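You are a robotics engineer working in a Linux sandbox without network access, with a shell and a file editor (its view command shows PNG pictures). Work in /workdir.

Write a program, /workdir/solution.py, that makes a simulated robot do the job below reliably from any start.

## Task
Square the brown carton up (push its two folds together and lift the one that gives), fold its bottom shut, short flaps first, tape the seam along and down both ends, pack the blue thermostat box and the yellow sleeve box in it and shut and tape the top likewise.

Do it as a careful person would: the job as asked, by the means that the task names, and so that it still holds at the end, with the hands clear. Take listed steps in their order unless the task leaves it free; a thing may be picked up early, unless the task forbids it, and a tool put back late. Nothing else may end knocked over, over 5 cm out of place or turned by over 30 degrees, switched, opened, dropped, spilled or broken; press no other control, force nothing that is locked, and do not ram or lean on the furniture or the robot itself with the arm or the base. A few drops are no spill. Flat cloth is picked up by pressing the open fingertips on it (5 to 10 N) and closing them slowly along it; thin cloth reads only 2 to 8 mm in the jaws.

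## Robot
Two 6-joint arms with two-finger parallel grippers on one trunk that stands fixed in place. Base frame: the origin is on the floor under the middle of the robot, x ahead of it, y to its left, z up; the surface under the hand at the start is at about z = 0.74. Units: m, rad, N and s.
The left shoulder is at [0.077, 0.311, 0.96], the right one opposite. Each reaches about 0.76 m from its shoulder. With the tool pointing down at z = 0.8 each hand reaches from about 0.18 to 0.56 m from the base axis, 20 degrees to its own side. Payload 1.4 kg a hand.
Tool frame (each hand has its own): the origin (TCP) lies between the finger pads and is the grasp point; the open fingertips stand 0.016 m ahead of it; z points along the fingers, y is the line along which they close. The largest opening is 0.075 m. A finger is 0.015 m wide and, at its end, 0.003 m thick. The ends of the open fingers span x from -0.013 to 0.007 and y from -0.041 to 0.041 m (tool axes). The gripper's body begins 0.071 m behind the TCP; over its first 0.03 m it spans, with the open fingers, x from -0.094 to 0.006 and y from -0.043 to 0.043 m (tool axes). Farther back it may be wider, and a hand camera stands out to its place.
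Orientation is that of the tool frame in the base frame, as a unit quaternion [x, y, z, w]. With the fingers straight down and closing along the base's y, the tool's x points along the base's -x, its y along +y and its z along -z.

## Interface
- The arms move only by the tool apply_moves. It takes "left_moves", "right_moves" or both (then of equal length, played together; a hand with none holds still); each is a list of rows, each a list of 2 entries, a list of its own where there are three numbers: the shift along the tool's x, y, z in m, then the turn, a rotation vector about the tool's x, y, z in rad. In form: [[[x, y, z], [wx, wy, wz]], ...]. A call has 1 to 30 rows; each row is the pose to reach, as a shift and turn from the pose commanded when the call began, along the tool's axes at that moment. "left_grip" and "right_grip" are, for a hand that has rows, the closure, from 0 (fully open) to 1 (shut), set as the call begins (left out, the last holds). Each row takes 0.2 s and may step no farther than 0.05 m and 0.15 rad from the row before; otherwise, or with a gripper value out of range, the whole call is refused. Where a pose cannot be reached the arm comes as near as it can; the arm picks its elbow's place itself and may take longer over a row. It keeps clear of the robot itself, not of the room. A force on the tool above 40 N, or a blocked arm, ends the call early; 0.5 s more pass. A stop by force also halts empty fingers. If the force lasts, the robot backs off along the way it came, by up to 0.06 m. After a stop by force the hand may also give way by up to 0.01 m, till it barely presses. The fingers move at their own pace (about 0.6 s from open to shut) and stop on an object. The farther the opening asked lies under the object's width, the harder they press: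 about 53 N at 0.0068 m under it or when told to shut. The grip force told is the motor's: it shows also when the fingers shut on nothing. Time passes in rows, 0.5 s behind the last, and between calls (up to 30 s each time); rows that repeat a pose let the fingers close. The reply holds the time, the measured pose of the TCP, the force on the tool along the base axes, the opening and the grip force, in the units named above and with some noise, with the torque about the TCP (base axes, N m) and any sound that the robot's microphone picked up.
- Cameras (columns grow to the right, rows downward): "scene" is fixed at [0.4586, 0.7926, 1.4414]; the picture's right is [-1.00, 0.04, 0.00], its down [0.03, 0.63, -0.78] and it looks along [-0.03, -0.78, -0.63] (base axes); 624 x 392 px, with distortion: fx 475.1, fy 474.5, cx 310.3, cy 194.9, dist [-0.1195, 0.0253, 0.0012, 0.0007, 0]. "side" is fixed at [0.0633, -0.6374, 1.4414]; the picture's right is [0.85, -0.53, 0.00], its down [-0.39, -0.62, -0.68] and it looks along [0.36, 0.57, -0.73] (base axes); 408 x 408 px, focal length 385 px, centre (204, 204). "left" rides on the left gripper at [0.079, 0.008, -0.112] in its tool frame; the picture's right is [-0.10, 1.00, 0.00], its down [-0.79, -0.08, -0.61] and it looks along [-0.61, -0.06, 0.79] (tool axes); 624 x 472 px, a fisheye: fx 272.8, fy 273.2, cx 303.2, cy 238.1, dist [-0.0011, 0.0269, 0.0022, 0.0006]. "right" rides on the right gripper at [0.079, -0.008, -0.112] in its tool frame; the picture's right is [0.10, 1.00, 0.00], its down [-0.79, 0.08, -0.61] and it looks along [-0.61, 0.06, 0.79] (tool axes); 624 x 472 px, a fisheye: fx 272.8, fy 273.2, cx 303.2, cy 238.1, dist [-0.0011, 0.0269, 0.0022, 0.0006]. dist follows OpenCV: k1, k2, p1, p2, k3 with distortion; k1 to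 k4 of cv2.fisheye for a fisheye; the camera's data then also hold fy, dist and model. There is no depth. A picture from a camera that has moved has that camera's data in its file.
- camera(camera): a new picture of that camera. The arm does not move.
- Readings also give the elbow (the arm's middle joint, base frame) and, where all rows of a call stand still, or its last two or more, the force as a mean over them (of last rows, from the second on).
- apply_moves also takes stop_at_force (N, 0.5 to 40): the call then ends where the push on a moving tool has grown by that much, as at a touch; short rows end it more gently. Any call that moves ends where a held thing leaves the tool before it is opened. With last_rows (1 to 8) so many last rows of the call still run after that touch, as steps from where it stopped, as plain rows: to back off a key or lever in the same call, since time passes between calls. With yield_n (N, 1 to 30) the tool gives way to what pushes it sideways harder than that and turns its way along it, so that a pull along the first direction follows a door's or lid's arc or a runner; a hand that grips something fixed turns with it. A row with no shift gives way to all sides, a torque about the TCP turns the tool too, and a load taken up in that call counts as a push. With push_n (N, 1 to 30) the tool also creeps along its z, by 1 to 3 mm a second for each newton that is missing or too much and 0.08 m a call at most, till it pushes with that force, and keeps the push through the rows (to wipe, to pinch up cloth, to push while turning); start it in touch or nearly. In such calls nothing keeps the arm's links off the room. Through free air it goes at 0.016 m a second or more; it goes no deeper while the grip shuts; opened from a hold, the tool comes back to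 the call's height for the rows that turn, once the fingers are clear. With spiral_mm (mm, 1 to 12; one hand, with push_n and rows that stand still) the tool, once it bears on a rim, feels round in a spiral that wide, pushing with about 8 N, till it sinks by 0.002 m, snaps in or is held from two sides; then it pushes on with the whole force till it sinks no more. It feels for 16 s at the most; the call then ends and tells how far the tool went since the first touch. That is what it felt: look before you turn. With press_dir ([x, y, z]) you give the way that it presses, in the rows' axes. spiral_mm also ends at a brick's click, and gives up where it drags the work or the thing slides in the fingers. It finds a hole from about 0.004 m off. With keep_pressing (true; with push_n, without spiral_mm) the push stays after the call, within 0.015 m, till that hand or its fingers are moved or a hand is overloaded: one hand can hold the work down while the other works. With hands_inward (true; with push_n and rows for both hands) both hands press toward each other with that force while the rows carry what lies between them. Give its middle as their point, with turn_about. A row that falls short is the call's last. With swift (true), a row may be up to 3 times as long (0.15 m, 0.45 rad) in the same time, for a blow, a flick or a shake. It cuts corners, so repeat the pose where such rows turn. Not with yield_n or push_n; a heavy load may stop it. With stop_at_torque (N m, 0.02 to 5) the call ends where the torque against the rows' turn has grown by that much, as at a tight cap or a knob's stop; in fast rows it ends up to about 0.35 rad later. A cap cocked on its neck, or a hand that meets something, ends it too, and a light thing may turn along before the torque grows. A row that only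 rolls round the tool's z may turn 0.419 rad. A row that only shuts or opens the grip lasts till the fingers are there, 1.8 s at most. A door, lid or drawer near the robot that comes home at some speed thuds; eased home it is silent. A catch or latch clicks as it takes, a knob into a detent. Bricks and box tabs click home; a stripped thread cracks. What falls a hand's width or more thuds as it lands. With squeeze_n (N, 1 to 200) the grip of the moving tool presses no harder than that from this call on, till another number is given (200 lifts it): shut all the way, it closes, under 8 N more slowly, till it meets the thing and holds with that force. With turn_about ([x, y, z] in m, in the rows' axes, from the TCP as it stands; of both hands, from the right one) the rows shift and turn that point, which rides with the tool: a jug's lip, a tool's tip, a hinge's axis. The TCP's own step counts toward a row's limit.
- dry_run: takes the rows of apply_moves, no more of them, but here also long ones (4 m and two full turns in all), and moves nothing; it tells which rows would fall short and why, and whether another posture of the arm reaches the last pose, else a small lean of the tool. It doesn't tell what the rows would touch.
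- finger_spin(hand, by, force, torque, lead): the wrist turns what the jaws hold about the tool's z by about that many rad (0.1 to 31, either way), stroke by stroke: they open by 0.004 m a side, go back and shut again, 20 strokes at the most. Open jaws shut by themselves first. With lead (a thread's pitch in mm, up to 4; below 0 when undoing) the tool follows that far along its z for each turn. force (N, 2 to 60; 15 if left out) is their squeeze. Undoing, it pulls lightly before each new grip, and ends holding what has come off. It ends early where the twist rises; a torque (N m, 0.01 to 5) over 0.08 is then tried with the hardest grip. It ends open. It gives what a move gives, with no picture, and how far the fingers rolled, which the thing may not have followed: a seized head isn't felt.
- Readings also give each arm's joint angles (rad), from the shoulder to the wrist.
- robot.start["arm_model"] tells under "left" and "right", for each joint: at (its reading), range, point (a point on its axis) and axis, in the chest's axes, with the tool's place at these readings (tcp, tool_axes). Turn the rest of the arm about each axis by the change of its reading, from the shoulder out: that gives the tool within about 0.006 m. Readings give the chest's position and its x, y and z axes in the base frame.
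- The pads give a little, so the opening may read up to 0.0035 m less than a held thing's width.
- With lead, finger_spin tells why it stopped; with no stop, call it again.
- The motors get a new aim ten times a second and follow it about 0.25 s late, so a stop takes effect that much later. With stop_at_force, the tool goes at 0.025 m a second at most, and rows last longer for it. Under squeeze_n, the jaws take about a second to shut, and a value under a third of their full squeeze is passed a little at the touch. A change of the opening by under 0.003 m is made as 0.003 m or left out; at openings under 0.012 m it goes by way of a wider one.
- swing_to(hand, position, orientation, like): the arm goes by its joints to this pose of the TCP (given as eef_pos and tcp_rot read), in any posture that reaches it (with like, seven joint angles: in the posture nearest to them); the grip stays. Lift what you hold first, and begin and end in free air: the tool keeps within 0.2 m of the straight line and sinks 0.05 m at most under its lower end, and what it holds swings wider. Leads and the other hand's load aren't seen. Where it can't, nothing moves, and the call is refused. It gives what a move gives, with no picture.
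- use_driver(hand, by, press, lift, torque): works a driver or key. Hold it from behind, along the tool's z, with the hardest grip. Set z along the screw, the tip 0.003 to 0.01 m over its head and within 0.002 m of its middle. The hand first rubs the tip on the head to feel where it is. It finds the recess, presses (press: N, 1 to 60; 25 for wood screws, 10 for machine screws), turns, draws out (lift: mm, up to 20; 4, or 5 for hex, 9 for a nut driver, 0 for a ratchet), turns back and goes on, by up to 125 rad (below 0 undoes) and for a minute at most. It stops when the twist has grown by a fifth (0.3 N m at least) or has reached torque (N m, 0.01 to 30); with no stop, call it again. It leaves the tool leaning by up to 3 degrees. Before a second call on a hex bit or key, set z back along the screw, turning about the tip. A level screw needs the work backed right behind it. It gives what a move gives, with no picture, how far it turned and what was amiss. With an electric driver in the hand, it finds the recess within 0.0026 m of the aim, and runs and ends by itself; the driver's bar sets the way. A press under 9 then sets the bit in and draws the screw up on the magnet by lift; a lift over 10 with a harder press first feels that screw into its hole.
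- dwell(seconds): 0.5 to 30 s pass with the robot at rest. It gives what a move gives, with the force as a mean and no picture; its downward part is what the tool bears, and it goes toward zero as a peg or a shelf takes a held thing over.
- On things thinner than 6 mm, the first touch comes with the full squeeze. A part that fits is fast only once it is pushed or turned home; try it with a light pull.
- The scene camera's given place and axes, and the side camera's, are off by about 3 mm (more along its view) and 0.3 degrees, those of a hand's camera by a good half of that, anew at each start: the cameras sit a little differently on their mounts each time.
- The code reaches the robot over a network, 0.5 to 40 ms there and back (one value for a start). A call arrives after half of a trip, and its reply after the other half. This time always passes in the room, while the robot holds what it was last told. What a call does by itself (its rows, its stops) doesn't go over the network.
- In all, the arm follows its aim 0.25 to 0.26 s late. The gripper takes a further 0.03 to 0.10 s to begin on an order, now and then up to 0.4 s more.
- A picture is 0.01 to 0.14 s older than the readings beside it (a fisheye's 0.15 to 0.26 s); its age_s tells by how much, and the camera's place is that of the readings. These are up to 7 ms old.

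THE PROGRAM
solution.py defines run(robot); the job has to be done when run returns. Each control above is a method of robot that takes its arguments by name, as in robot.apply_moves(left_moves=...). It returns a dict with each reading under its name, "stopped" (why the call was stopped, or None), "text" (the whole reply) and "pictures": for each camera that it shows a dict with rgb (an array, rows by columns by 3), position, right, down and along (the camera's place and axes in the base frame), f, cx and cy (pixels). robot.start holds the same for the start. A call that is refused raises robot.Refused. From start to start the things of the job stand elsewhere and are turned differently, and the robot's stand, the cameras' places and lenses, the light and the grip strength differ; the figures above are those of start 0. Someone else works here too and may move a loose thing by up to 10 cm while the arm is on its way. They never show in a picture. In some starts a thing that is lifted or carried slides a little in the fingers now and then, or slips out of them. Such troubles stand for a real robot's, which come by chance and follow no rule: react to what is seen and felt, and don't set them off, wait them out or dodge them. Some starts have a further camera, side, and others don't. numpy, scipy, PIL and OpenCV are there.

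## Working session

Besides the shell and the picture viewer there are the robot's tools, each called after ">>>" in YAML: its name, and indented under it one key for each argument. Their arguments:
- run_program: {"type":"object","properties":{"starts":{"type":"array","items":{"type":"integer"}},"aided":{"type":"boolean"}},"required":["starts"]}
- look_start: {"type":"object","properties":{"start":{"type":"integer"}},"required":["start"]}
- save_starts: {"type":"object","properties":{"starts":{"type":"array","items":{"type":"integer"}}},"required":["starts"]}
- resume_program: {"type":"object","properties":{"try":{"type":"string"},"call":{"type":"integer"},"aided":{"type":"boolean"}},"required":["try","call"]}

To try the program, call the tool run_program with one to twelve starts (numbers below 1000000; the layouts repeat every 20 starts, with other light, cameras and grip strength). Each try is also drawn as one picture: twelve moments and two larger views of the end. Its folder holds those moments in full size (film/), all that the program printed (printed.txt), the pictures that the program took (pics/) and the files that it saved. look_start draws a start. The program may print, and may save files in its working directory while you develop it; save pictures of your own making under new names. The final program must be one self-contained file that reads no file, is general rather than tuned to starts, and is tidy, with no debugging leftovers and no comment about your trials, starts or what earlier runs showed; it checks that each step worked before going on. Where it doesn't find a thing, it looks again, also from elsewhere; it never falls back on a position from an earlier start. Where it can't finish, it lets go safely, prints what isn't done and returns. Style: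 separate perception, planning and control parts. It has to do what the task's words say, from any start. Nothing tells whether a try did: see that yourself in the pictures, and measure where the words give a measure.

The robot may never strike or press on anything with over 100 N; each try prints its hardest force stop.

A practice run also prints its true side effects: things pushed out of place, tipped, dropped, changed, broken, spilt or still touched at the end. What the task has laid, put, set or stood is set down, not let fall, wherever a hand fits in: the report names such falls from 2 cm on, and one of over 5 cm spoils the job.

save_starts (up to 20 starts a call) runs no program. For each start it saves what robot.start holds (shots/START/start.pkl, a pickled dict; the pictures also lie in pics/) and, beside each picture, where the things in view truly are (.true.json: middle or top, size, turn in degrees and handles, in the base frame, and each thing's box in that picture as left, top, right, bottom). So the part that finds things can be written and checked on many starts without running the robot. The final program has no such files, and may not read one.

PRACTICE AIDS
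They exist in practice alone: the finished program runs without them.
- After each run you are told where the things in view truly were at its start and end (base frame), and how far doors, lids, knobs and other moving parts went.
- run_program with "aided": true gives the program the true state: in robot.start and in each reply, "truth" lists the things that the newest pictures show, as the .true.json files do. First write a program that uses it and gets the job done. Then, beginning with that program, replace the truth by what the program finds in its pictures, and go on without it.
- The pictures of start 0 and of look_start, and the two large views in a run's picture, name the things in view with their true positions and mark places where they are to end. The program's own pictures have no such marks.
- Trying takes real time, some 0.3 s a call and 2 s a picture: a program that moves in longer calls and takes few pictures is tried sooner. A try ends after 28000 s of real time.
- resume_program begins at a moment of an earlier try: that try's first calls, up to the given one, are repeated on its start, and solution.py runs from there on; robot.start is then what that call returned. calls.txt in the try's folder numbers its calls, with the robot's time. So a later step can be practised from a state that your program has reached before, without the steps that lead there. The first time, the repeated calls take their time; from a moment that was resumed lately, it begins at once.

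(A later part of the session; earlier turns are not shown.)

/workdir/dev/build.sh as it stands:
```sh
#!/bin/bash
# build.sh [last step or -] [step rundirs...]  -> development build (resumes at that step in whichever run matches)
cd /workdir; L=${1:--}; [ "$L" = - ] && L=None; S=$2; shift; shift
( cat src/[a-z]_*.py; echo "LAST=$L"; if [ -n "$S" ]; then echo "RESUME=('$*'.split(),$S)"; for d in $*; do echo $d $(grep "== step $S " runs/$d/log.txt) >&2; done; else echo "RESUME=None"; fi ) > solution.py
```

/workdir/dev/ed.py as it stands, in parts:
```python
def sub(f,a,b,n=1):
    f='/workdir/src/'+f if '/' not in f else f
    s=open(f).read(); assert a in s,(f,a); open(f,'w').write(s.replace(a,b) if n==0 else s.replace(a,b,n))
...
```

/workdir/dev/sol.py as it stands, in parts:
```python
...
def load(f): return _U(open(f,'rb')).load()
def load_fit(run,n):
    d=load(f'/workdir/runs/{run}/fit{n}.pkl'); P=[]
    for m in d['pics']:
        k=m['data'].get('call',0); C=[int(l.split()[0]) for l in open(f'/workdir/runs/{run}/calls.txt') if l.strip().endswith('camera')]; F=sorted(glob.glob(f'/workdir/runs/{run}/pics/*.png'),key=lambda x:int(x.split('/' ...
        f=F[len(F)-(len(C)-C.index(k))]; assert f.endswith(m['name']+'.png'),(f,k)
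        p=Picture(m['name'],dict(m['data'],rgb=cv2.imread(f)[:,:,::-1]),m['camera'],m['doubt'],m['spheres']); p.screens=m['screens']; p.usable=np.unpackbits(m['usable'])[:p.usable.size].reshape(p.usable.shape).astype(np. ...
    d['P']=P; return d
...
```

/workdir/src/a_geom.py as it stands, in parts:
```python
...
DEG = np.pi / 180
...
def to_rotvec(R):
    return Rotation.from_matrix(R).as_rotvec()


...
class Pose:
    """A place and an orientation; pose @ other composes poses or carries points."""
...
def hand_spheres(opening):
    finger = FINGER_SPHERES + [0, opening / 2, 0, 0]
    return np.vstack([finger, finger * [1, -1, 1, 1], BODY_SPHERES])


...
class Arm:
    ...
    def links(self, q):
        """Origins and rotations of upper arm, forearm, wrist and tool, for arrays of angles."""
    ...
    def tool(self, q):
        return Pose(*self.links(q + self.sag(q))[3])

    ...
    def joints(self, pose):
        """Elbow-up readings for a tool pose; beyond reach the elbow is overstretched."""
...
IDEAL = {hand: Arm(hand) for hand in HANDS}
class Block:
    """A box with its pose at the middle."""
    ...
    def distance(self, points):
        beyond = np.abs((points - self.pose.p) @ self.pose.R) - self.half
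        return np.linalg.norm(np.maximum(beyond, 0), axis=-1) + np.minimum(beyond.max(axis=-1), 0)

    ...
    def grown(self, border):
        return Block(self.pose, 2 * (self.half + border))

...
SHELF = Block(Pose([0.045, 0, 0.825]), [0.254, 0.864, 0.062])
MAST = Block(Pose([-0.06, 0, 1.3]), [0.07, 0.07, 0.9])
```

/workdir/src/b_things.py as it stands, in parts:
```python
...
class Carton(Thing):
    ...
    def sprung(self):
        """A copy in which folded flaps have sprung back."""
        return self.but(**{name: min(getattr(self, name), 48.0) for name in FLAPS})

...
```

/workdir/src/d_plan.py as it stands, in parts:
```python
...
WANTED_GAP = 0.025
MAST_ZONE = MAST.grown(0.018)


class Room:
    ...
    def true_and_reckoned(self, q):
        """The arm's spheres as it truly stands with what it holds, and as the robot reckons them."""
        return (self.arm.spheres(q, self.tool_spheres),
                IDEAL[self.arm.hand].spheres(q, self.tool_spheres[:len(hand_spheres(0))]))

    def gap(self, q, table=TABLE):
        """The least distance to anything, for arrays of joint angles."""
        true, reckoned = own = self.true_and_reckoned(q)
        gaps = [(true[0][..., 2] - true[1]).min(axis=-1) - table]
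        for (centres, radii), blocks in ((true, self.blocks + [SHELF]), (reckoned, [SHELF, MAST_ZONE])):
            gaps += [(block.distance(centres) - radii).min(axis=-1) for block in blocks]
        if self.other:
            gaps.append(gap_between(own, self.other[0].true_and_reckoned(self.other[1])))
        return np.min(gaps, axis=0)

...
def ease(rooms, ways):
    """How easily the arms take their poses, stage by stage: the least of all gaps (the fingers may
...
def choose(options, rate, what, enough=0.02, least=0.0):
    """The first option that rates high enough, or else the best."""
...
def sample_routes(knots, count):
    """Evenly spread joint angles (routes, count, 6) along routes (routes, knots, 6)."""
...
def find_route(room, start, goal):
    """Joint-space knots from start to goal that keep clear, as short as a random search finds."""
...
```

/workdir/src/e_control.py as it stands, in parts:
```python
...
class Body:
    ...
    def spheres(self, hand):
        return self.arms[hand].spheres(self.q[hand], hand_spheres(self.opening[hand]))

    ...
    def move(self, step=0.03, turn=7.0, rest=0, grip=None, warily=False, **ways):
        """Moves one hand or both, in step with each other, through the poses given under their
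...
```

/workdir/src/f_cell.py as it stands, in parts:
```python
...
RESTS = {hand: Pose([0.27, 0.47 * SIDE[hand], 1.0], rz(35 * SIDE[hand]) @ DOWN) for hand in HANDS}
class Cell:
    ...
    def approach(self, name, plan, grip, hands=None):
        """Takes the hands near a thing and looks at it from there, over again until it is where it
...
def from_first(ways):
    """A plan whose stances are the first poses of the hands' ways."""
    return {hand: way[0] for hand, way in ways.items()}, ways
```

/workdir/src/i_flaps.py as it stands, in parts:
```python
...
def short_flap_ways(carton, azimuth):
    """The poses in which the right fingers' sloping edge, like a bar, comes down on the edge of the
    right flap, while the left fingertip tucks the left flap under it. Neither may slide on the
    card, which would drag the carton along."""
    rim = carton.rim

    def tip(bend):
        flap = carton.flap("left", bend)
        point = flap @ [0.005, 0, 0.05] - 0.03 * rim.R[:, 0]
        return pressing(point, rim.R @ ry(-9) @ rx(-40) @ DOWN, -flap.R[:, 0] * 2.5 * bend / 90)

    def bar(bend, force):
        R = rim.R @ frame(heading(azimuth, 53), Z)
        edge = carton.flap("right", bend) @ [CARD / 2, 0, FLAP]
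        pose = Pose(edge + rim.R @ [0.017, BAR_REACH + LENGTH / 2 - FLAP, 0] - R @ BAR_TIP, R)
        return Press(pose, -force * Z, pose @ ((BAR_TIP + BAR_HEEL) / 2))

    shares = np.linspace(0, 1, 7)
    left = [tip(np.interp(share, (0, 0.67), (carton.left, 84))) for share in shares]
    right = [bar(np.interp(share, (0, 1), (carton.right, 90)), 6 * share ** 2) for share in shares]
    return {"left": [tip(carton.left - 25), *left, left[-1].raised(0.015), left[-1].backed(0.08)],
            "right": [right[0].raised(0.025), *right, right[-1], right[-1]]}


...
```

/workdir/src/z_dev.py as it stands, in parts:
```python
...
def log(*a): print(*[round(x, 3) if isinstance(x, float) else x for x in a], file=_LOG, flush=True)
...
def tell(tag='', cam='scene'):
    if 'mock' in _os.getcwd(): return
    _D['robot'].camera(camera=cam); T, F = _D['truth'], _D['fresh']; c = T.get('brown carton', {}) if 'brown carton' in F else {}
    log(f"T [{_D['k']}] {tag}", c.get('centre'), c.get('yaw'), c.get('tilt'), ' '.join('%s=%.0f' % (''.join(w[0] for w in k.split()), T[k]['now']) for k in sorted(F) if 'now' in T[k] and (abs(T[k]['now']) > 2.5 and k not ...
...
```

```bash
cd /workdir && dev/sp <<E
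import re
for run in '078_start4 078_start9 078_start10 078_start11 079_start0 079_start2 079_start4 079_start5'.split():
    L=open(f'/workdir/runs/{run}/log.txt').read().split('\n'); n=None; out=[]
    for l in L:
        m=re.match(r'# \[\d+\] fit(\d+)',l)
        if m: n=int(m[1])
        if re.match(r'T \[\d+\] bar',l): out.append(n)
    for n in out[:2]:
        d=load(f'/workdir/runs/{run}/fit{n}.pkl')
        print(run,n,[(m['name'],np.round((c.p-m['camera'].p)*1e3,1),np.round(to_rotvec(c.R@m['camera'].R.T)/DEG,1)) for m,c in zip(d['pics'],d['cameras']) if m['name']=='right'])
d=load_fit('079_start2',60); cell=load('/workdir/runs/079_start2/step13.pkl')[0]
ims=[]
for p,c in zip(d['P'],d['cameras']):
    if p.name=='left':
        im=cv2.resize(p.data['rgb'][:,:,::-1].copy(),None,fx=2.5,fy=2.5)
        C,R=p.spheres
        print([n for n in dir(p) if not n.startswith('_')])
E
sed -n 1,110p src/c_see.py
```

```text
078_start4 28 [('right', array([-0.1,  0.3,  0.7]), array([ 0. , -0. , -0.1]))]
078_start4 61 [('right', array([-0.2, -0. ,  0.2]), array([-0. ,  0. , -0.1]))]
078_start9 28 [('right', array([ 1.1,  0.6, -0.7]), array([-0.1, -0.1, -0.2]))]
078_start9 60 [('right', array([ 1. , -0.2, -1.1]), array([-0.1, -0.2, -0. ]))]
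078_start10 39 [('right', array([ 0.5,  0.6, -0.8]), array([-0. ,  0. , -0.2]))]
078_start10 69 [('right', array([ 0.4,  0.1, -0.3]), array([-0.1, -0.1, -0.1]))]
078_start11 27 [('right', array([ 1. ,  1. , -1.1]), array([-0.1,  0.1, -0.2]))]
078_start11 57 [('right', array([ 0.5,  0.3, -0.1]), array([-0.1, -0.1, -0. ]))]
079_start0 27 [('right', array([ 0.3,  0.2, -0.3]), array([-0.1, -0.1, -0.1]))]
079_start0 57 [('right', array([-0. ,  0. ,  0.2]), array([-0.2, -0. , -0. ]))]
079_start2 32 [('right', array([ 1. , -0. , -1.2]), array([-0.2, -0.1, -0.2]))]
079_start2 60 [('right', array([ 0.9, -0.7, -1.3]), array([-0.4, -0.2, -0.1]))]
079_start4 26 [('right', array([-0. ,  0.4,  0.6]), array([ 0. , -0. , -0.1]))]
079_start4 59 [('right', array([-0.3,  0. ,  0.5]), array([-0. ,  0.1, -0.1]))]
079_start5 26 [('right', array([ 0.9,  0.8, -0.1]), array([ 0.1, -0.4, -0.2]))]
079_start5 52 [('right', array([ 0.8,  0.4, -0.3]), array([-0.1, -0.2, -0.1]))]
['camera', 'clear_view', 'data', 'dist', 'doubt', 'evidence', 'fisheye', 'focal', 'green', 'hide', 'hide_gripper', 'light', 'map', 'maps', 'middle', 'name', 'on_level', 'project', 'rays', 'rgb', 'screens', 'spheres', 'usable', 'warm']


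# ---------------------------------------------------------------------------------------------
# Perception
# ---------------------------------------------------------------------------------------------

def ramp(value, low, high):
    return np.clip((value - low) / (high - low), 0, 1)


def smooth(image, sigma):
    return cv2.GaussianBlur(image, (0, 0), sigma)


def lookup(image, uv):
    """An image's values at pixel positions (..., 2), interpolated; 0 outside of it."""
    flat = np.asarray(uv, np.float32).reshape(-1, 2)
    count = len(flat)
    flat = np.pad(flat, ((0, -count % 256 + 256), (0, 0))).reshape(-1, 256, 2)
    values = cv2.remap(image, flat, None, cv2.INTER_LINEAR)
    return values.ravel()[:count].reshape(np.shape(uv)[:-1])


def cast(origin, rays, blocks):
    """How far each ray runs to the first block; infinity where it meets none."""
    reach = np.full(rays.shape[:-1], np.inf)
    for block in blocks:
        local = rays @ block.pose.R + 1e-12
        middle = ((block.pose.p - origin) @ block.pose.R) / local
        half = block.half / np.abs(local)
        enter, leave = (middle - half).max(axis=-1), (middle + half).min(axis=-1)
        reach = np.where((enter < leave) & (enter > 0), np.minimum(reach, enter), reach)
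    return reach


FINGER_HULL = np.array([
    (x, y, z) for x, thickness, z in ((0.007, 0.003, 0.016), (-0.01, 0.003, 0.016),
                                      (0.007, 0.02, -0.03), (0.007, 0.032, -0.06),
                                      (0.007, 0.032, -0.075), (-0.094, 0.032, -0.055))
    for y in (0, thickness)])
HOUSING_HULL = np.array([(x, y, z) for x in (0.012, -0.094) for y in (-0.05, 0.05)
                         for z in (-0.066, -0.11, -0.2)])


class Picture:
    """A picture with its lens, the camera's pose and how well that is known (m, degrees).

    'spheres' (centres, radii) and 'screens' (blocks) are what may stand in the way of the view.
    """

    def __init__(self, name, data, camera, doubt, spheres):
        self.name, self.camera, self.doubt = name, camera, doubt
        self.spheres, self.screens = spheres, []
        self.data = data #dev
        self.fisheye = data.get("model") == "fisheye"
        self.focal = np.array([data["f"], data.get("fy") or data["f"]], float)
        self.middle = np.array([data["cx"], data["cy"]], float)
        self.dist = np.zeros(5) if data.get("dist") is None else np.array(data["dist"], float)
        self.rgb = smooth(np.asarray(data["rgb"], np.float32), 0.6)
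        rows, columns = np.indices(self.rgb.shape[:2])
        self.usable = np.ones(rows.shape, np.float32)
        if self.fisheye:
            self.usable[np.hypot(columns - self.middle[0], rows - self.middle[1]) > 305] = 0
        self.maps = {}
        self._balance()

    def _balance(self):
        """Colour as warmth (red over blue) and greenness, both nought for the picture's greys."""
        r, g, b = np.log(np.moveaxis(self.rgb, -1, 0) + 4)
        warm, green = r - b, g - (r + b) / 2
        self.light = self.rgb.max(axis=-1)
        grey = (np.abs(warm) < 0.25) & (np.abs(green) < 0.06) & (np.abs(self.light - 140) < 100)
        if grey.sum() > 2000:
            warm, green = warm - np.median(warm[grey]), green - np.median(green[grey])
        self.warm, self.green = warm, green

    def hide(self, points, border=5):
        """Marks the outline round these points as not to be used."""
        outline = cv2.convexHull(self.project(points).round().astype(np.int32))
        cv2.fillConvexPoly(self.usable, outline, 0)
        cv2.polylines(self.usable, [outline], True, 0, 2 * border)

    def hide_gripper(self, tool, opening):
        self.hide(tool @ HOUSING_HULL)
        for side in (1, -1):
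            self.hide(tool @ ((FINGER_HULL + Y * opening / 2) * [1, side, 1]))

    def project(self, points, camera=None):
        camera = camera or self.camera
        x, y, z = np.moveaxis((points - camera.p) @ camera.R, -1, 0)
        k = self.dist
        if self.fisheye:
            radius = np.hypot(x, y) + 1e-12
            angle = np.minimum(np.arctan2(radius, z), 1.6)
            scale = angle * np.polyval([*k[3::-1], 1], angle ** 2) / radius
            return self.middle + self.focal * np.stack([x * scale, y * scale], axis=-1)
        x, y = x / np.maximum(z, 1e-3), y / np.maximum(z, 1e-3)
        return self.middle + self.focal * self._distort(np.stack([x, y], axis=-1))

    def _distort(self, xy):
        k, (x, y) = self.dist, np.moveaxis(xy, -1, 0)
        r2 = np.minimum(x * x + y * y, 1.2)
        gain = 1 + r2 * (k[0] + r2 * (k[1] + r2 * k[4]))
        return np.stack([x * gain + 2 * k[2] * x * y + k[3] * (r2 + 2 * x * x),
                         y * gain + k[2] * (r2 + 2 * y * y) + 2 * k[3] * x * y], axis=-1)

    def rays(self, uv, camera=None):
        seen = (np.asarray(uv, float) - self.middle) / self.focal
        if self.fisheye:
            angle = radius = np.linalg.norm(seen, axis=-1, keepdims=True) + 1e-12
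```

```bash
cd /workdir && cat > src/x_exp.py <<'E'

def fold_short_flaps(cell):
    def plan(carton):
        rooms = cell.rooms("carton")
        options = (short_flap_ways(carton, azimuth) for azimuth in (90, 96, 85))
        return from_first(choose(options, lambda o: ease(rooms, o), "fold the short flaps", 0.015))
    carton, ways = cell.approach("carton", plan, grip=1)
    for k in range(len(ways['left'])):
        cell.body.move(step=0.007, rest=1, **{h: w[k:k+1] for h, w in ways.items()})
        tell(str(k), 'right')
        if k in (5,6,7): tell('', 'left')
    raise ValueError
E
dev/build.sh 14 13 079_start2; dev/sp <<E
cell=load(f'/workdir/runs/079_start2/step13.pkl')[0]; c=cell.things['carton']; rooms=cell.rooms('carton')
why(rooms,short_flap_ways(c,90))
E
```

```text
left: margin 0.55 (pose 0 joint 2) shelf 0.071 (p6 s44) table 0.135 (p6 s18) mastI 0.153 (p9 s44) shelfI 0.068 (p6 s44) blocks 0.423 (p6 s31)
right: margin 0.20 (pose 7 joint 5) shelf 0.106 (p7 s0) table 0.126 (p7 s31) mastI 0.200 (p7 s1) shelfI 0.102 (p7 s0) blocks 0.300 (p7 s33)
arms 0.026 (6, 26, 26)079_start2 == step 13 fold_flaps at call 354 t=625 real=651
```

>>> resume_program:
  try: "079_start2"
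  call: 354
  aided: true

```text
start 2: the program ran to its end; ended at 648 s after 32 calls; force stops 0; side effects: pk sleeves is still touched; carton right top is still touched; picture: runs/080_start2/film.png
truly, at the start (base frame, m): brown carton middle [0.476, -0.274, 0.742], turned -94.0 degrees; blue thermostat box middle [0.399, -0.067, 0.76], turned 34.0 degrees; brown carton inside top [0.432, -0.271, 0.818], turned -94.0 degrees; yellow sleeve box middle [0.58, 0.017, 0.76], turned 80.0 degrees; brown carton left bottom flap middle [0.393, -0.239, 0.748], turned to 0.0 degrees (shut 90.0, open 0.0); brown carton front bottom flap middle [0.387, -0.268, 0.742], turned to 0.0 degrees (shut 90.0, open 0.0); brown carton back bottom flap middle [0.378, -0.418, 0.751], turned to 0.0 degrees (shut 90.0, open 0.0); brown carton left wall middle [0.478, -0.244, 0.748], turned to 2.0 degrees (shut 90.0, open 0.0); brown carton back wall middle [0.466, -0.424, 0.751], turned to 178.0 degrees (shut 90.0, open 0.0); brown carton left top flap middle [0.563, -0.249, 0.748], turned to 0.0 degrees (shut 90.0, open 0.0); brown carton front top flap middle [0.565, -0.28, 0.742], turned to 0.0 degrees (shut 90.0, open 0.0); brown carton back top flap middle [0.555, -0.429, 0.751], turned to 0.0 degrees (shut 90.0, open 0.0)
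truly, at the end (base frame, m): brown carton middle [0.434, 0.04, 0.792], turned -64.0 degrees; blue thermostat box middle [0.367, 0.002, 0.767], turned -64.0 degrees; brown carton inside top [0.365, 0.007, 0.748], turned -64.0 degrees; yellow sleeve box middle [0.367, 0.004, 0.807], turned -64.0 degrees; brown carton left top flap middle [0.331, 0.077, 0.864], turned to 48.6 degrees (shut 90.0, open 0.0); brown carton front top flap middle [0.434, 0.04, 0.881], turned to -0.0 degrees (shut 90.0, open 0.0); brown carton right top flap middle [0.395, -0.056, 0.834], turned to 98.2 degrees (shut 90.0, open 0.0); brown carton left wall middle [0.318, 0.103, 0.792], turned to 89.8 degrees (shut 90.0, open 0.0); brown carton back top flap middle [0.296, -0.027, 0.881], turned to 0.9 degrees (shut 90.0, open 0.0); brown carton front bottom flap middle [0.399, 0.024, 0.742], turned to 90.1 degrees (shut 90.0, open 0.0); brown carton left bottom flap middle [0.335, 0.068, 0.745], turned to 89.8 degrees (shut 90.0, open 0.0); brown carton back wall middle [0.296, -0.027, 0.792], turned to 90.2 degrees (shut 90.0, open 0.0); brown carton back bottom flap middle [0.33, -0.01, 0.742], turned to 90.1 degrees (shut 90.0, open 0.0); brown carton right bottom flap middle [0.395, -0.055, 0.745], turned to 89.8 degrees (shut 90.0, open 0.0); brown carton right wall middle [0.411, -0.09, 0.792], turned to 89.8 degrees (shut 90.0, open 0.0)
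truly, parts that move: brown carton left bottom flap turns from 90 (shut) to 0 (open) degrees: 0 at the start, 0 to 103.7 on the way, 89.8 at the end; brown carton front bottom flap turns from 90 (shut) to 0 (open) degrees: 0 at the start, 0 to 90.3 on the way, 90.1 at the end; brown carton back bottom flap turns from 90 (shut) to 0 (open) degrees: 0 at the start, -23.8 to 90.3 on the way, 90.1 at the end; brown carton left wall turns from 90 (shut) to 0 (open) degrees: 2 at the start, 2 to 135 on the way, 89.8 at the end; brown carton back wall turns from 90 (shut) to 0 (open) degrees: 178 at the start, 45 to 178 on the way, 90.2 at the end; brown carton left top flap turns from 90 (shut) to 0 (open) degrees: 0 at the start, -1.3 to 85.4 on the way, 48.6 at the end; brown carton front top flap turns from 90 (shut) to 0 (open) degrees: 0 at the start, -0.2 to 10.6 on the way, -0 at the end; brown carton back top flap turns from 90 (shut) to 0 (open) degrees: 0 at the start, 0 to 6.2 on the way, 0.9 at the end
failed in fold_flaps ValueError()
```

```bash
cd /workdir && N=60 W=170 dev/lg 080_start2 13 | sed 's/bbf=90\|fbf=90\|lbf=90\|rbf=90\|lw=90\|rw=90//g'; ls runs/080_start2/pics | tr '\n' ' '
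```

```text
== step 13 fold_flaps at call 355 t=0 real=558
choose fold the short flaps .013
 [356] t=629 l [.297 .079 .9] e[-1 0 1] .8d F[3 -2 0] w0.000
 [357] t=634 r [.371 .028 .928] e[2 -1 -0] .7d F[-4 -3 1] w0.000
# [360] fit1 carton q=.92 sc23/28 le83/94 ri93/94 x=.364 y=-.004 yaw=21 near=0 left=48 far=-0 right=51 sd2.0 f[0 0 0] n[1 0 0] l[0 0 0] r[1 1 0] |    lt
choose fold the short flaps .013
 [361] t=635 l [.297 .079 .9] e[-2 0 -0] .3d F[4 -1 1] w0.000 r [.371 .029 .928] e[1 -1 0] .7d F[-2 -2 0] w0.000
T [362] 0 [.436, .023, .792] -69.0 90    ltf=49   rtf=50 
 [363] t=637 l [.303 .062 .89] e[-1 -0 3] .2d F[-3 2 -1] w0.000 r [.37 .029 .903] e[0 -1 0] .7d F[-1 -0 2] w0.000
T [364] 1 [.436, .023, .792] -69.0 90    ltf=49   rtf=50 
 [365] t=638 l [.304 .058 .883] e[-1 0 2] .5d F[0 2 4] w0.000 r [.368 .034 .897] e[0 -0 1] .6d F[0 -1 3] w0.000
T [366] 2 [.436, .023, .792] -69.0 90    ltf=52   rtf=53 
 [367] t=639 l [.306 .054 .876] e[-0 -0 3] .5d F[-2 4 7] w0.000 r [.369 .033 .884] e[4 -5 -2] 1.9d F[2 -6 4] w0.000
T [368] 3 [.437, .028, .792] -68.0 90    ltf=62   rtf=61 
 [369] t=640 l [.306 .053 .868] e[-0 -0 4] .8d F[0 4 7] w0.000 r [.369 .033 .871] e[6 -7 -5] 3.0d F[5 -6 3] w0.000
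T [370] 4 [.436, .033, .792] -66.0 90    ltf=72   rtf=72 
 [371] t=641 l [.306 .051 .859] e[0 -2 5] 1.0d F[-4 6 6] w0.000 r [.369 .031 .857] e[8 -9 -8] 3.9d F[4 -6 2] w0.000
T [372] 5 [.435, .034, .792] -66.0 90    ltf=83   rtf=83 
T [373] [.435, .034, .792] -66.0 90    ltf=83   rtf=83 
 [374] t=642 l [.306 .051 .858] e[0 -2 5] 1.1d F[-0 3 3] w0.000 r [.367 .035 .85] e[7 -4 -1] 2.5d F[-0 -4 8] w0.000
T [375] 6 [.434, .04, .792] -64.0 90    ltf=85   rtf=92 
T [376] [.434, .04, .792] -64.0 90    ltf=85   rtf=92 
 [377] t=644 l [.306 .051 .859] e[0 -2 5] 1.0d F[0 2 2] w0.000 r [.366 .036 .847] e[8 -1 10] 2.1d F[1 -7 25] w0.000
T [378] 7 [.434, .04, .792] -64.0 90    ltf=85   rtf=98 
T [379] [.434, .04, .792] -64.0 90    ltf=85   rtf=98 
 [380] t=646 l [.308 .049 .875] e[-2 1 -1] .5d F[0 1 -1] w0.000 r [.366 .036 .847] e[8 -1 10] 2.1d F[1 -8 24] w0.000
T [381] 8 [.434, .04, .792] -64.0 90    ltf=69   rtf=98 
 [382] t=648 l [.283 .091 .924] e[0 -0 2] .5d F[3 -2 0] w0.000 r [.366 .037 .847] e[8 -1 10] 2.1d F[-0 -8 24] w0.000
T [383] 9 [.434, .04, .792] -64.0 90    ltf=49   rtf=98 
!! ValueError() Traceback (most recent call last):
 File "solution.py", line 2698, in run
 try: do_step(cell, step) if 'do_step' in globals() else step(cell)
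 ~~~~~~~^^^^^^^^^^^^
 File "solution.py", line 2605, in do_step
 return step(cell)
 File "solution.py", line 2201, in fold_flaps
 fold_short_flaps(cell)
 ~~~~~~~~~~~~~~~~^^^^^^
 File "solution.py", line 2524, in fold_short_flaps
 raise ValueError
ValueError
398_right.json 398_right.png 403_scene.json 403_scene.png 404_left.json 404_left.png 405_right.json 405_right.png 407_right.json 407_right.png 409_right.json 409_right.png 411_right.json 411_right.png 413_right.json 413_right.png 415_right.json 415_right.png 417_right.json 417_right.png 418_left.json 418_left.png 420_right.json 420_right.png 421_left.json 421_left.png 423_right.json 423_right.png 424_left.json 424_left.png 426_right.json 426_right.png 428_right.json 428_right.png 429_scene.json 429_scene.png 430_left.json 430_left.png 431_right.json 431_right.png 
```

```bash
cd /workdir && rm src/x_exp.py && python3 - <<'E'
exec(open('dev/ed.py').read())
sub('i_flaps','''    shares = np.linspace(0, 1, 7)
    left = [tip(np.interp(share, (0, 0.67), (carton.left, 84))) for share in shares]
    right = [bar(np.interp(share, (0, 1), (carton.right, 90)), 6 * share ** 2) for share in shares]
''','''    stages = np.arange(9)
    left = [tip(bend) for bend in np.interp(stages, (0, 4), (carton.left, 84))]
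    right = [bar(carton.right + share * (90 - carton.right), 6 * share ** 2)
             for share in np.interp(stages, (2, 8), (0, 1))]
''')
E
cat dev/ed.py; dev/build.sh -; grep -E "^38[578] " runs/079_start2/joints.txt | cut -c1-30; dev/sp <<E
cell=load(f'/workdir/runs/079_start2/step13.pkl')[0]
J=np.loadtxt('/workdir/runs/079_start2/joints.txt')
g=lambda k,h: J[(J[:,0]==k)&(J[:,1]==h)][0][9:15]
cell.body.q['left']=g(385,0); cell.body.q['right']=g(387,1); cell.body.opening['left']=.074
cell.things['carton']=load('/workdir/runs/079_start2/fit64.pkl')['thing'].sprung()
room=cell.room('left'); q=cell.body.arms['left'].joints(RESTS['left'])
print(room.gap(cell.body.q['left']),room.gap(g(388,0)))
why({'left':room},{'left':[room.arm.tool(g(385,0))]})
why({'left':room},{'left':[room.arm.tool(g(388,0))]})
t=time.time(); k=find_route(room,cell.body.q['left'],q); print(time.time()-t,k); print(room.gap(sample_routes(k[None],30)[0]))
E
```

```text
def sub(f,a,b,n=1):
    f='/workdir/src/'+f if '/' not in f else f
    s=open(f).read(); assert a in s,(f,a); open(f,'w').write(s.replace(a,b) if n==0 else s.replace(a,b,n))
def between(f,a,b,new):
    """replace from marker a up to (not including) marker b (None = end)"""
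    f='/workdir/src/'+f if '/' not in f else f
    s=open(f).read(); i=s.index(a); j=len(s) if b is None else s.index(b,i+1); open(f,'w').write(s[:i]+new+s[j:])
385 0 0 0.752 -0.6559742778389
387 1 0 0.537553749638692 0.53
388 0 0 -0.6844358010297372 0.
0.029348738019974056 0.041763458185795396
left: margin 0.25 (pose 0 joint 2) shelf 0.037 (p0 s44) table 0.177 (p0 s44) mastI 0.169 (p0 s29) shelfI 0.041 (p0 s44) blocks 0.029 (p0 s25)
left: margin 0.49 (pose 0 joint 2) shelf 0.042 (p0 s25) table 0.127 (p0 s18) mastI 0.197 (p0 s8) shelfI 0.042 (p0 s25) blocks 0.079 (p0 s31)
0.4361684322357178 [[ 0.749 -0.649  2.8   -0.096  1.274 -0.195]
 [ 0.242 -0.26   2.507  0.744  1.322 -0.112]
 [-0.684  0.093  1.63   1.344  1.593 -0.103]]
[0.029 0.027 0.028 0.034 0.041 0.048 0.052 0.054 0.051 0.048 0.045 0.041 0.037 0.032 0.032 0.05  0.066 0.082 0.096 0.106 0.109 0.11  0.11  0.11  0.11  0.11  0.11  0.11
 0.11  0.11 ]Traceback (most recent call last):
  File "<stdin>", line 2, in <module>
  File "<string>", line 3, in sub
FileNotFoundError: [Errno 2] No such file or directory: '/workdir/src/i_flaps'
```

```bash
cd /workdir && ls src && python3 - <<'E'
exec(open('dev/ed.py').read())
sub('i_flaps.py','''    shares = np.linspace(0, 1, 7)
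    left = [tip(np.interp(share, (0, 0.67), (carton.left, 84))) for share in shares]
    right = [bar(np.interp(share, (0, 1), (carton.right, 90)), 6 * share ** 2) for share in shares]
''','''    stages = np.arange(9)
    left = [tip(bend) for bend in np.interp(stages, (0, 4), (carton.left, 84))]
    right = [bar(carton.right + share * (90 - carton.right), 6 * share ** 2)
             for share in np.interp(stages, (2, 8), (0, 1))]
''')
E
dev/build.sh -; grep -h "meet the robot" runs/*/log.txt -B1 | grep -v "^--" | grep -v "row 1 " | cut -c1-130 | tail -24; dev/sp <<E
cell=load(f'/workdir/runs/079_start2/step13.pkl')[0]
J=np.loadtxt('/workdir/runs/079_start2/joints.txt')
g=lambda k,h: J[(J[:,0]==k)&(J[:,1]==h)][0][9:15]
q=g(388,0); A=IDEAL['left']; print(q); T=A.tool(q); print(T.p,T.R.T)
C,R=A.spheres(q,hand_spheres(.074)); print([l[0] for l in A.links(q)]); print(C[-1],C[25],C[32:38])
E
```

```text
a_geom.py
b_things.py
c_see.py
d_plan.py
e_control.py
f_cell.py
g_steps.py
h_carton.py
i_flaps.py
j_tape.py
y_run.py
z_dev.py
 [250] t=394 r [0.205 0.121 1.081] e[-5. 13. 68.] 13.0d F[ 1. -5. -5.] w0.022
   TEXT ["right hand out of reach, approached as far as the arm can: row 4 (row 4: the arm would meet the robot's body; short by 0
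 [388] t=686 l [0.235 0.204 0.866] e[ -28. -282. -132.] 67.0d F[-4.  2. -1.] w0.074
   TEXT ["left hand out of reach, approached as far as the arm can: row 7 (row 7: the arm would meet the robot's body; short by 0.
 [389] t=686 l [0.234 0.205 0.866] e[ -28. -281. -132.] 66.9d F[-0. -2. -1.] w0.074
 [390] t=687 l [0.234 0.205 0.866] e[ -28. -281. -132.] 66.9d F[-0. -1. -0.] w0.074
 [391] t=688 l [0.234 0.205 0.866] e[ -28. -281. -132.] 66.9d F[-0. -2.  0.] w0.074
 [392] t=689 l [0.234 0.205 0.866] e[ -28. -281. -132.] 66.9d F[-0. -1. -1.] w0.074
 [393] t=689 l [0.234 0.205 0.866] e[ -28. -281. -132.] 66.9d F[-1. -1. -1.] w0.074
[ 0.347 -0.335  2.562  0.572  1.304 -0.122]
[0.237 0.195 0.871] [[-0.829  0.425 -0.364]
 [ 0.516  0.832 -0.206]
 [ 0.215 -0.358 -0.909]]
[array([0.079, 0.293, 0.96 ]), array([-0.003,  0.323,  1.209]), array([0.214, 0.244, 1.107]), array([0.237, 0.195, 0.871])]
[0.138 0.277 0.956] [0.219 0.159 0.87 ] [[0.267 0.175 0.982]
 [0.292 0.215 0.973]
 [0.242 0.188 0.971]
 [0.267 0.228 0.962]
 [0.217 0.201 0.961]
 [0.242 0.24  0.951]]
```

```bash
cd /workdir && python3 - <<'E'
exec(open('dev/ed.py').read())
sub('a_geom.py','''MAST = Block(''','''SHOULDERS = [Block(Pose([0.065, 0.3 * side, 0.93]), [0.11, 0.09, 0.14]) for side in (1, -1)]
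MAST = Block(''')
sub('d_plan.py','''        if self.other:
            gaps.append''','''        centres, radii = reckoned[0][..., -HAND_SPHERES:, :], reckoned[1][-HAND_SPHERES:]
        gaps += [(block.distance(centres) - radii).min(axis=-1) for block in SHOULDERS]
        if self.other:
            gaps.append''')
sub('d_plan.py','self.tool_spheres[:len(hand_spheres(0))]','self.tool_spheres[:HAND_SPHERES]')
sub('d_plan.py','MAST_ZONE = MAST.grown(0.018)\n','MAST_ZONE = MAST.grown(0.018)\nHAND_SPHERES = len(hand_spheres(0))\n')
E
dev/build.sh -; cat dev/mock3.py; time OMP_NUM_THREADS=1 python3 dev/mock3.py 7 8 12 13
```

```text
"""offline check of planning: perfect arms, perfect sight.  mock3.py STARTS"""
import sys,pickle,numpy as np,os,json,time
from scipy.spatial.transform import Rotation as Rot
L=json.load(open('/workdir/dev/layouts.json')); src=open('/workdir/solution.py').read()
def one(a):
    d=f'/tmp/mock/{a}'; os.system(f'rm -rf {d}'); os.makedirs(d); os.chdir(d)
    ns={}; exec(compile(src,'/workdir/solution.py','exec'),ns); ns['RESUME']=None; Pose=ns['Pose']; lay=L[str(a)]; cellbox=[]; low={}
    class M:
        class Refused(Exception): pass
        def __init__(s):
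            s.start=pickle.load(open(f'/workdir/shots/{a}/start.pkl','rb')); s.cur={k:v for k,v in s.start.items() if k!='pictures'}; s.cur.update(text='heard: rip snap',stopped=None)
        def apply_moves(s,**k):
            Q={}
            for h in('left','right'):
                Q[h]=np.delete(s.cur[h+'_joint angles'],2)[None]
                if h+'_moves' in k:
                    P=Pose(s.cur[h+'_eef_pos'],Rot.from_quat(s.cur[h+'_tcp_rot']).as_matrix()); W=[P@Pose(d,Rot.from_rotvec(w).as_matrix()) for d,w in k[h+'_moves']]
                    for u,v in zip([P]+W,W):
                        dd,aa=u.apart(v); assert dd<.05 and aa<8.59,('row',dd,aa)
                    Q[h]=np.array([ns['IDEAL'][h].joints(x) for x in W]); q=Q[h][-1]; P=W[-1]; m=ns['joint_margin'](Q[h]).min(); low['margin']=min(low.get('margin',(9,)),(round(m,2),ns['_D']['k']))
                    s.cur[h+'_eef_pos']=list(P.p); s.cur[h+'_tcp_rot']=Rot.from_matrix(P.R).as_quat().tolist(); s.cur[h+'_joint angles']=[q[0],q[1],0,*q[2:]]
                    if h+'_grip' in k:
                        w=.075*(1-k[h+'_grip'])
                        if w<.01 and cellbox:
                            c=cellbox[0]
                            if c.held[h]: w=s.cur[h+'_gripper_width']
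                            elif s.cur[h+'_gripper_width']>.02:
                                for n,t in c.things.items():
                                    if min(b.distance(c.body.arms[h].tool(q).p) for b in t.solids())<.004: w=max(w,.054 if 'box' in n else .022 if 'gun' in n else .003)
                        s.cur[h+'_gripper_width']=w
                    s.cur['clock']+=.2*len(W)*(h=='left' or 'left_moves' not in k)
            if cellbox:
                c=cellbox[0]; S={}
                for h in Q:
                    r=c.room(h,[n for n in c.things if n!='leaflet'],alone=True); r.blocks=c.things['leaflet'].solids() if 'leaflet' in c.things else []
                    low['fixed']=min(low.get('fixed',(9,)),(round(r.gap(Q[h],0).min(),3),ns['_D']['k'],h)); S[h]=r.arm.spheres(Q[h],r.tool_spheres)
                (A,ra),(B,rb)=S.values(); low['arms']=min(low.get('arms',(9,)),(round((np.linalg.norm(A[:,:,None]-B[:,None],axis=-1)-ra[:,None]-rb).min(),3),ns['_D']['k']))
            s.cur['clock']+=.5; return dict(s.cur)
        def camera(s,camera): return dict(pictures={camera:{}})
        def dwell(s,seconds): return dict(s.cur)
    def put(cell,n,t): x,y,yaw=lay[n]; cell.things[n]=t.but(x=x,y=y,yaw=yaw)
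    def survey(cell): cellbox.append(cell); put(cell,'carton',ns['FLAT']); put(cell,'leaflet',ns['Leaflet']())
    def calibrate(cell):
        if os.environ.get('ERR'):
          rng=np.random.default_rng([int(os.environ['ERR']),int(a)])
          for h in ('right','left'): cell.body.arms[h]=ns['Arm'](h,ns['ARM_DOUBTS']*np.clip(rng.normal(size=15),-2,2)); ns['log']('cal',h,cell.body.arms[h].offsets*57.3)
        if os.environ.get('CAL'):
          for h in ('right','left'):
            cell.rest(ns['OTHER'][h]); P,_=ns['viewpoints'](cell.room(h),cell.eyes.mounts[h],cell.things['carton'].pose.p,far=.45 if h=='left' else .36,steepness=32); ns['log']('views',len(P))
            for q in ns['spread_out'](P,cell.body.q[h],5): cell.travel(h,q)
    def find_things(cell):
        put(cell,'tape gun',ns['Gun']()); cell.unknown=[]
        for n,c in ns['BOXES'].items(): put(cell,n,ns['Box'](name=n,colour=c))
    ns['STEPS'][:3]=[survey,calibrate,find_things]; C=ns['Cell']
    ns['ATTEMPTS']=1; C.look=lambda s,name,*a,**k: s.things[name]; C.measure=lambda s,t,*a,**k: t[0]; C.seek=C.measure; ns['Eyes'].take=lambda s,*n:[]
    ns['feel_and_look']=lambda cell,h,*a,**k: cell.held[h]
    if os.path.exists('/workdir/dev/mock_extra.py'): exec(open('/workdir/dev/mock_extra.py').read(),ns)
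    t=time.time(); ns['run'](M()); print('start',a,ns['_D']['k'],'calls',round(ns['_D']['clock']),'s robot',round(time.time()-t),'s cpu',low,flush=True)
if __name__=='__main__':
    import multiprocessing as mp
    A=sys.argv[1:] if sys.argv[1]!='all' else range(20)
    with mp.Pool(2,maxtasksperchild=1) as p: p.map(one,A,1)
start 8 221 calls 658 s robot 17 s cpu {'margin': (0.1, 168), 'fixed': (0.012, 128, 'left'), 'arms': (0.011, 203)}
start 7 221 calls 655 s robot 18 s cpu {'margin': (0.02, 88), 'fixed': (0.012, 128, 'left'), 'arms': (0.011, 203)}
start 13 194 calls 595 s robot 16 s cpu {'margin': (0.1, 151), 'fixed': (0.012, 111, 'left'), 'arms': (0.005, 80)}
start 12 212 calls 638 s robot 22 s cpu {'margin': (0.1, 158), 'fixed': (0.009, 182, 'right'), 'arms': (0.015, 191)}
real	0m40.233s
user	1m4.658s
sys	0m8.968s
```

>>> run_program:
  starts: [7,12,16,17]
  aided: true

```text
start 7: the program ran to its end; ended at 846 s after 470 calls; force stops 0; side effects: none; picture: runs/081_start7/film.png
truly, at the start (base frame, m): brown carton middle [0.381, -0.248, 0.742], turned -60.0 degrees; blue thermostat box middle [0.63, -0.067, 0.76], turned -34.0 degrees; brown carton inside top [0.342, -0.271, 0.818], turned -60.0 degrees; yellow sleeve box middle [0.441, -0.027, 0.76], turned 6.0 degrees; brown carton back bottom flap middle [0.379, -0.423, 0.751], turned to 0.0 degrees (shut 90.0, open 0.0); brown carton front bottom flap middle [0.304, -0.293, 0.742], turned to 0.0 degrees (shut 90.0, open 0.0); brown carton left bottom flap middle [0.292, -0.265, 0.748], turned to 0.0 degrees (shut 90.0, open 0.0); brown carton back wall middle [0.456, -0.378, 0.751], turned to 178.0 degrees (shut 90.0, open 0.0); brown carton left wall middle [0.365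, -0.222, 0.748], turned to 2.0 degrees (shut 90.0, open 0.0); brown carton back top flap middle [0.533, -0.334, 0.751], turned to 0.0 degrees (shut 90.0, open 0.0); brown carton front top flap middle [0.457, -0.204, 0.742], turned to 0.0 degrees (shut 90.0, open 0.0); brown carton left top flap middle [0.439, -0.18, 0.748], turned to 0.0 degrees (shut 90.0, open 0.0); red tape gun middle [0.529, -0.684, 0.769], turned 30.0 degrees
truly, at the end (base frame, m): brown carton middle [0.451, -0.057, 0.792], turned -54.0 degrees; brown carton right top flap middle [0.43, -0.159, 0.839], turned to 89.7 degrees (shut 90.0, open 0.0); brown carton back wall middle [0.327, -0.149, 0.792], turned to 90.4 degrees (shut 90.0, open 0.0); brown carton back top flap middle [0.358, -0.127, 0.843], turned to 90.1 degrees (shut 90.0, open 0.0); brown carton right wall middle [0.452, -0.189, 0.792], turned to 89.6 degrees (shut 90.0, open 0.0); red tape gun middle [0.512, -0.668, 0.769], turned 20.0 degrees; brown carton back bottom flap middle [0.358, -0.127, 0.742], turned to 90.0 degrees (shut 90.0, open 0.0); brown carton front top flap middle [0.42, -0.08, 0.843], turned to 89.9 degrees (shut 90.0, open 0.0)
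truly, parts that move: brown carton back bottom flap turns from 90 (shut) to 0 (open) degrees: 0 at the start, -23.5 to 90.1 on the way, 90 at the end; brown carton front bottom flap turns from 90 (shut) to 0 (open) degrees: 0 at the start, -1.5 to 90.1 on the way, 90 at the end; brown carton left bottom flap turns from 90 (shut) to 0 (open) degrees: 0 at the start, 0 to 99.7 on the way, 89.7 at the end; brown carton back wall turns from 90 (shut) to 0 (open) degrees: 178 at the start, 48.1 to 178 on the way, 90.4 at the end; brown carton left wall turns from 90 (shut) to 0 (open) degrees: 2 at the start, 2 to 131.9 on the way, 89.6 at the end; brown carton back top flap turns from 90 (shut) to 0 (open) degrees: 0 at the start, 0 to 90.1 on the way, 90.1 at the end; brown carton front top flap turns from 90 (shut) to 0 (open) degrees: 0 at the start, -21.6 to 89.9 on the way, 89.9 at the end; brown carton left top flap turns from 90 (shut) to 0 (open) degrees: 0 at the start, -1.8 to 97.8 on the way, 89.7 at the end

start 12: the program ran to its end; ended at 928 s after 498 calls; force stops 0; side effects: none; picture: runs/081_start12/film.png
truly, at the start (base frame, m): brown carton middle [0.345, -0.226, 0.742], turned -102.0 degrees; blue thermostat box middle [0.278, 0.025, 0.76], turned 143.0 degrees; brown carton inside top [0.301, -0.217, 0.818], turned -102.0 degrees; yellow sleeve box middle [0.502, 0.158, 0.76], turned -85.0 degrees; brown carton front bottom flap middle [0.258, -0.208, 0.742], turned to 0.0 degrees (shut 90.0, open 0.0); brown carton left bottom flap middle [0.268, -0.179, 0.748], turned to 0.0 degrees (shut 90.0, open 0.0); brown carton left wall middle [0.351, -0.196, 0.748], turned to 2.0 degrees (shut 90.0, open 0.0);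 brown carton back bottom flap middle [0.228, -0.355, 0.751], turned to 0.0 degrees (shut 90.0, open 0.0); brown carton back wall middle [0.315, -0.373, 0.751], turned to 178.0 degrees (shut 90.0, open 0.0); brown carton right bottom flap middle [0.226, -0.385, 0.744], turned to -0.0 degrees (shut 90.0, open 0.0); brown carton right wall middle [0.309, -0.402, 0.744], turned to 2.0 degrees (shut 90.0, open 0.0); brown carton front top flap middle [0.432, -0.244, 0.742], turned to 0.0 degrees (shut 90.0, open 0.0); brown carton left top flap middle [0.434, -0.213, 0.748], turned to 0.0 degrees (shut 90.0, open 0.0); brown carton back top flap middle [0.402, -0.391, 0.751], turned to 0.0 degrees (shut 90.0, open 0.0); leaflet middle [0.602, -0.258, 0.873], turned -105.0 degrees; red tape gun middle [0.454, -0.584, 0.769], turned -5.0 degrees
truly, at the end (base frame, m): brown carton middle [0.446, -0.07, 0.792], turned -54.0 degrees; red tape gun middle [0.448, -0.582, 0.769], turned -4.0 degrees; brown carton right top flap middle [0.424, -0.171, 0.839], turned to 89.8 degrees (shut 90.0, open 0.0); brown carton back wall middle [0.322, -0.161, 0.792], turned to 90.4 degrees (shut 90.0, open 0.0); brown carton back top flap middle [0.353, -0.138, 0.843], turned to 90.1 degrees (shut 90.0, open 0.0); brown carton right wall middle [0.446, -0.202, 0.792], turned to 89.6 degrees (shut 90.0, open 0.0); brown carton back bottom flap middle [0.353, -0.138, 0.742], turned to 90.0 degrees (shut 90.0, open 0.0); leaflet middle [0.602, -0.258, 0.873], turned -105.0 degrees; brown carton front top flap middle [0.415, -0.092, 0.843], turned to 90.1 degrees (shut 90.0, open 0.0); brown carton left top flap middle [0.343, -0.059, 0.839], turned to 89.8 degrees (shut 90.0, open 0.0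)
truly, parts that move: brown carton front bottom flap turns from 90 (shut) to 0 (open) degrees: 0 at the start, -1.2 to 90 on the way, 90 at the end; brown carton left bottom flap turns from 90 (shut) to 0 (open) degrees: 0 at the start, 0 to 101.8 on the way, 89.7 at the end; brown carton left wall turns from 90 (shut) to 0 (open) degrees: 2 at the start, 2 to 131.2 on the way, 89.6 at the end; brown carton back bottom flap turns from 90 (shut) to 0 (open) degrees: 0 at the start, -36 to 90 on the way, 90 at the end; brown carton back wall turns from 90 (shut) to 0 (open) degrees: 178 at the start, 48.8 to 178 on the way, 90.4 at the end; brown carton right bottom flap turns from 90 (shut) to 0 (open) degrees: -0 at the start, -0.4 to 97.3 on the way, 89.7 at the end; brown carton right wall turns from 90 (shut) to 0 (open) degrees: 2 at the start, 2 to 131.2 on the way, 89.6 at the end; brown carton front top flap turns from 90 (shut) to 0 (open) degrees: 0 at the start, -16.2 to 90.1 on the way, 90.1 at the end

start 16: the program ran to its end; ended at 800 s after 443 calls; force stops 0; side effects: none; picture: runs/081_start16/film.png
truly, at the start (base frame, m): brown carton middle [0.423, -0.257, 0.742], turned -121.0 degrees; blue thermostat box middle [0.394, -0.022, 0.76], turned 124.0 degrees; brown carton inside top [0.385, -0.233, 0.818], turned -121.0 degrees; yellow sleeve box middle [0.606, 0.042, 0.76], turned -168.0 degrees; brown carton back bottom flap middle [0.27, -0.339, 0.751], turned to 0.0 degrees (shut 90.0, open 0.0); brown carton front bottom flap middle [0.347, -0.21, 0.742], turned to 0.0 degrees (shut 90.0, open 0.0); brown carton left bottom flap middle [0.366, -0.187, 0.748], turned to 0.0 degrees (shut 90.0, open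 0.0); brown carton right bottom flap middle [0.257, -0.366, 0.744], turned to -0.0 degrees (shut 90.0, open 0.0); brown carton back wall middle [0.346, -0.385, 0.751], turned to 178.0 degrees (shut 90.0, open 0.0); brown carton left wall middle [0.439, -0.231, 0.748], turned to 2.0 degrees (shut 90.0, open 0.0); brown carton right wall middle [0.33, -0.411, 0.744], turned to 2.0 degrees (shut 90.0, open 0.0); brown carton back top flap middle [0.421, -0.431, 0.751], turned to 0.0 degrees (shut 90.0, open 0.0); brown carton front top flap middle [0.499, -0.303, 0.742], turned to 0.0 degrees (shut 90.0, open 0.0); brown carton left top flap middle [0.512, -0.275, 0.748], turned to 0.0 degrees (shut 90.0, open 0.0); brown carton right top flap middle [0.402, -0.455, 0.744], turned to -0.0 degrees (shut 90.0, open 0.0)
truly, at the end (base frame, m): brown carton middle [0.453, -0.061, 0.792], turned -57.0 degrees; brown carton right top flap middle [0.426, -0.161, 0.839], turned to 90.0 degrees (shut 90.0, open 0.0); brown carton back wall middle [0.325, -0.145, 0.792], turned to 90.4 degrees (shut 90.0, open 0.0); brown carton right wall middle [0.447, -0.193, 0.792], turned to 89.6 degrees (shut 90.0, open 0.0); brown carton back top flap middle [0.357, -0.125, 0.843], turned to 90.3 degrees (shut 90.0, open 0.0); red tape gun middle [0.471, -0.702, 0.769], turned -6.0 degrees; brown carton back bottom flap middle [0.357, -0.125, 0.742], turned to 90.0 degrees (shut 90.0, open 0.0); brown carton front top flap middle [0.421, -0.082, 0.843], turned to 90.3 degrees (shut 90.0, open 0.0)
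truly, parts that move: brown carton back bottom flap turns from 90 (shut) to 0 (open) degrees: 0 at the start, -23.4 to 90.3 on the way, 90 at the end; brown carton front bottom flap turns from 90 (shut) to 0 (open) degrees: 0 at the start, -1.4 to 90.3 on the way, 90 at the end; brown carton left bottom flap turns from 90 (shut) to 0 (open) degrees: 0 at the start, 0 to 102 on the way, 89.7 at the end; brown carton right bottom flap turns from 90 (shut) to 0 (open) degrees: -0 at the start, -1.5 to 97.4 on the way, 89.7 at the end; brown carton back wall turns from 90 (shut) to 0 (open) degrees: 178 at the start, 47.9 to 178 on the way, 90.4 at the end; brown carton left wall turns from 90 (shut) to 0 (open) degrees: 2 at the start, 2 to 132.1 on the way, 89.6 at the end; brown carton right wall turns from 90 (shut) to 0 (open) degrees: 2 at the start, 2 to 132.1 on the way, 89.6 at the end; brown carton back top flap turns from 90 (shut) to 0 (open) degrees: 0 at the start, -0.2 to 90.3 on the way, 90.3 at the end

start 17: the program ran to its end; ended at 861 s after 476 calls; force stops 0; side effects: none; picture: runs/081_start17/film.png
truly, at the start (base frame, m): brown carton middle [0.445, -0.255, 0.742], turned -90.0 degrees; blue thermostat box middle [0.609, -0.119, 0.76], turned -86.0 degrees; brown carton inside top [0.4, -0.255, 0.818], turned -90.0 degrees; yellow sleeve box middle [0.482, 0.125, 0.76], turned -111.0 degrees; brown carton left bottom flap middle [0.36, -0.225, 0.748], turned to 0.0 degrees (shut 90.0, open 0.0); brown carton front bottom flap middle [0.356, -0.255, 0.742], turned to 0.0 degrees (shut 90.0, open 0.0); brown carton back bottom flap middle [0.356, -0.405, 0.751], turned to 0.0 degrees (shut 90.0, open 0.0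); brown carton left wall middle [0.445, -0.225, 0.748], turned to 2.0 degrees (shut 90.0, open 0.0); brown carton right bottom flap middle [0.36, -0.435, 0.744], turned to -0.0 degrees (shut 90.0, open 0.0); brown carton back wall middle [0.445, -0.405, 0.751], turned to 178.0 degrees (shut 90.0, open 0.0); brown carton right wall middle [0.445, -0.435, 0.744], turned to 2.0 degrees (shut 90.0, open 0.0); brown carton left top flap middle [0.53, -0.225, 0.748], turned to 0.0 degrees (shut 90.0, open 0.0); brown carton front top flap middle [0.534, -0.255, 0.742], turned to 0.0 degrees (shut 90.0, open 0.0); brown carton back top flap middle [0.534, -0.405, 0.751], turned to 0.0 degrees (shut 90.0, open 0.0); brown carton right top flap middle [0.53, -0.435, 0.744], turned to -0.0 degrees (shut 90.0, open 0.0)
truly, at the end (base frame, m): brown carton middle [0.451, -0.059, 0.792], turned -54.0 degrees; brown carton right top flap middle [0.428, -0.16, 0.839], turned to 90.0 degrees (shut 90.0, open 0.0); brown carton back wall middle [0.326, -0.149, 0.792], turned to 90.4 degrees (shut 90.0, open 0.0); brown carton back top flap middle [0.357, -0.127, 0.843], turned to 90.3 degrees (shut 90.0, open 0.0); brown carton right wall middle [0.45, -0.191, 0.792], turned to 89.6 degrees (shut 90.0, open 0.0); red tape gun middle [0.483, -0.69, 0.769], turned 10.0 degrees; brown carton back bottom flap middle [0.357, -0.127, 0.742], turned to 90.0 degrees (shut 90.0, open 0.0); brown carton front top flap middle [0.42, -0.081, 0.843], turned to 90.3 degrees (shut 90.0, open 0.0)
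truly, parts that move: brown carton left bottom flap turns from 90 (shut) to 0 (open) degrees: 0 at the start, 0 to 105.6 on the way, 89.7 at the end; brown carton front bottom flap turns from 90 (shut) to 0 (open) degrees: 0 at the start, 0 to 90.3 on the way, 90 at the end; brown carton back bottom flap turns from 90 (shut) to 0 (open) degrees: 0 at the start, -23.4 to 90.3 on the way, 90 at the end; brown carton left wall turns from 90 (shut) to 0 (open) degrees: 2 at the start, 2 to 135 on the way, 89.6 at the end; brown carton right bottom flap turns from 90 (shut) to 0 (open) degrees: -0 at the start, -1.5 to 100.4 on the way, 89.7 at the end; brown carton back wall turns from 90 (shut) to 0 (open) degrees: 178 at the start, 45 to 178 on the way, 90.4 at the end; brown carton right wall turns from 90 (shut) to 0 (open) degrees: 2 at the start, 2 to 135 on the way, 89.6 at the end; brown carton left top flap turns from 90 (shut) to 0 (open) degrees: 0 at the start, -0.6 to 98.1 on the way, 90 at the end
```

```bash
cd /workdir && dev/sm 081
```

```text
start12:
 s14 [406] TEXT ['heard: thud', 'stopped in row 26 (right hand): the held thing left the tool
 s14 [406] !! retry a move stopped: stopped in row 26 (right hand): the held thing left the tool
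start16:
start17:
start7:
```

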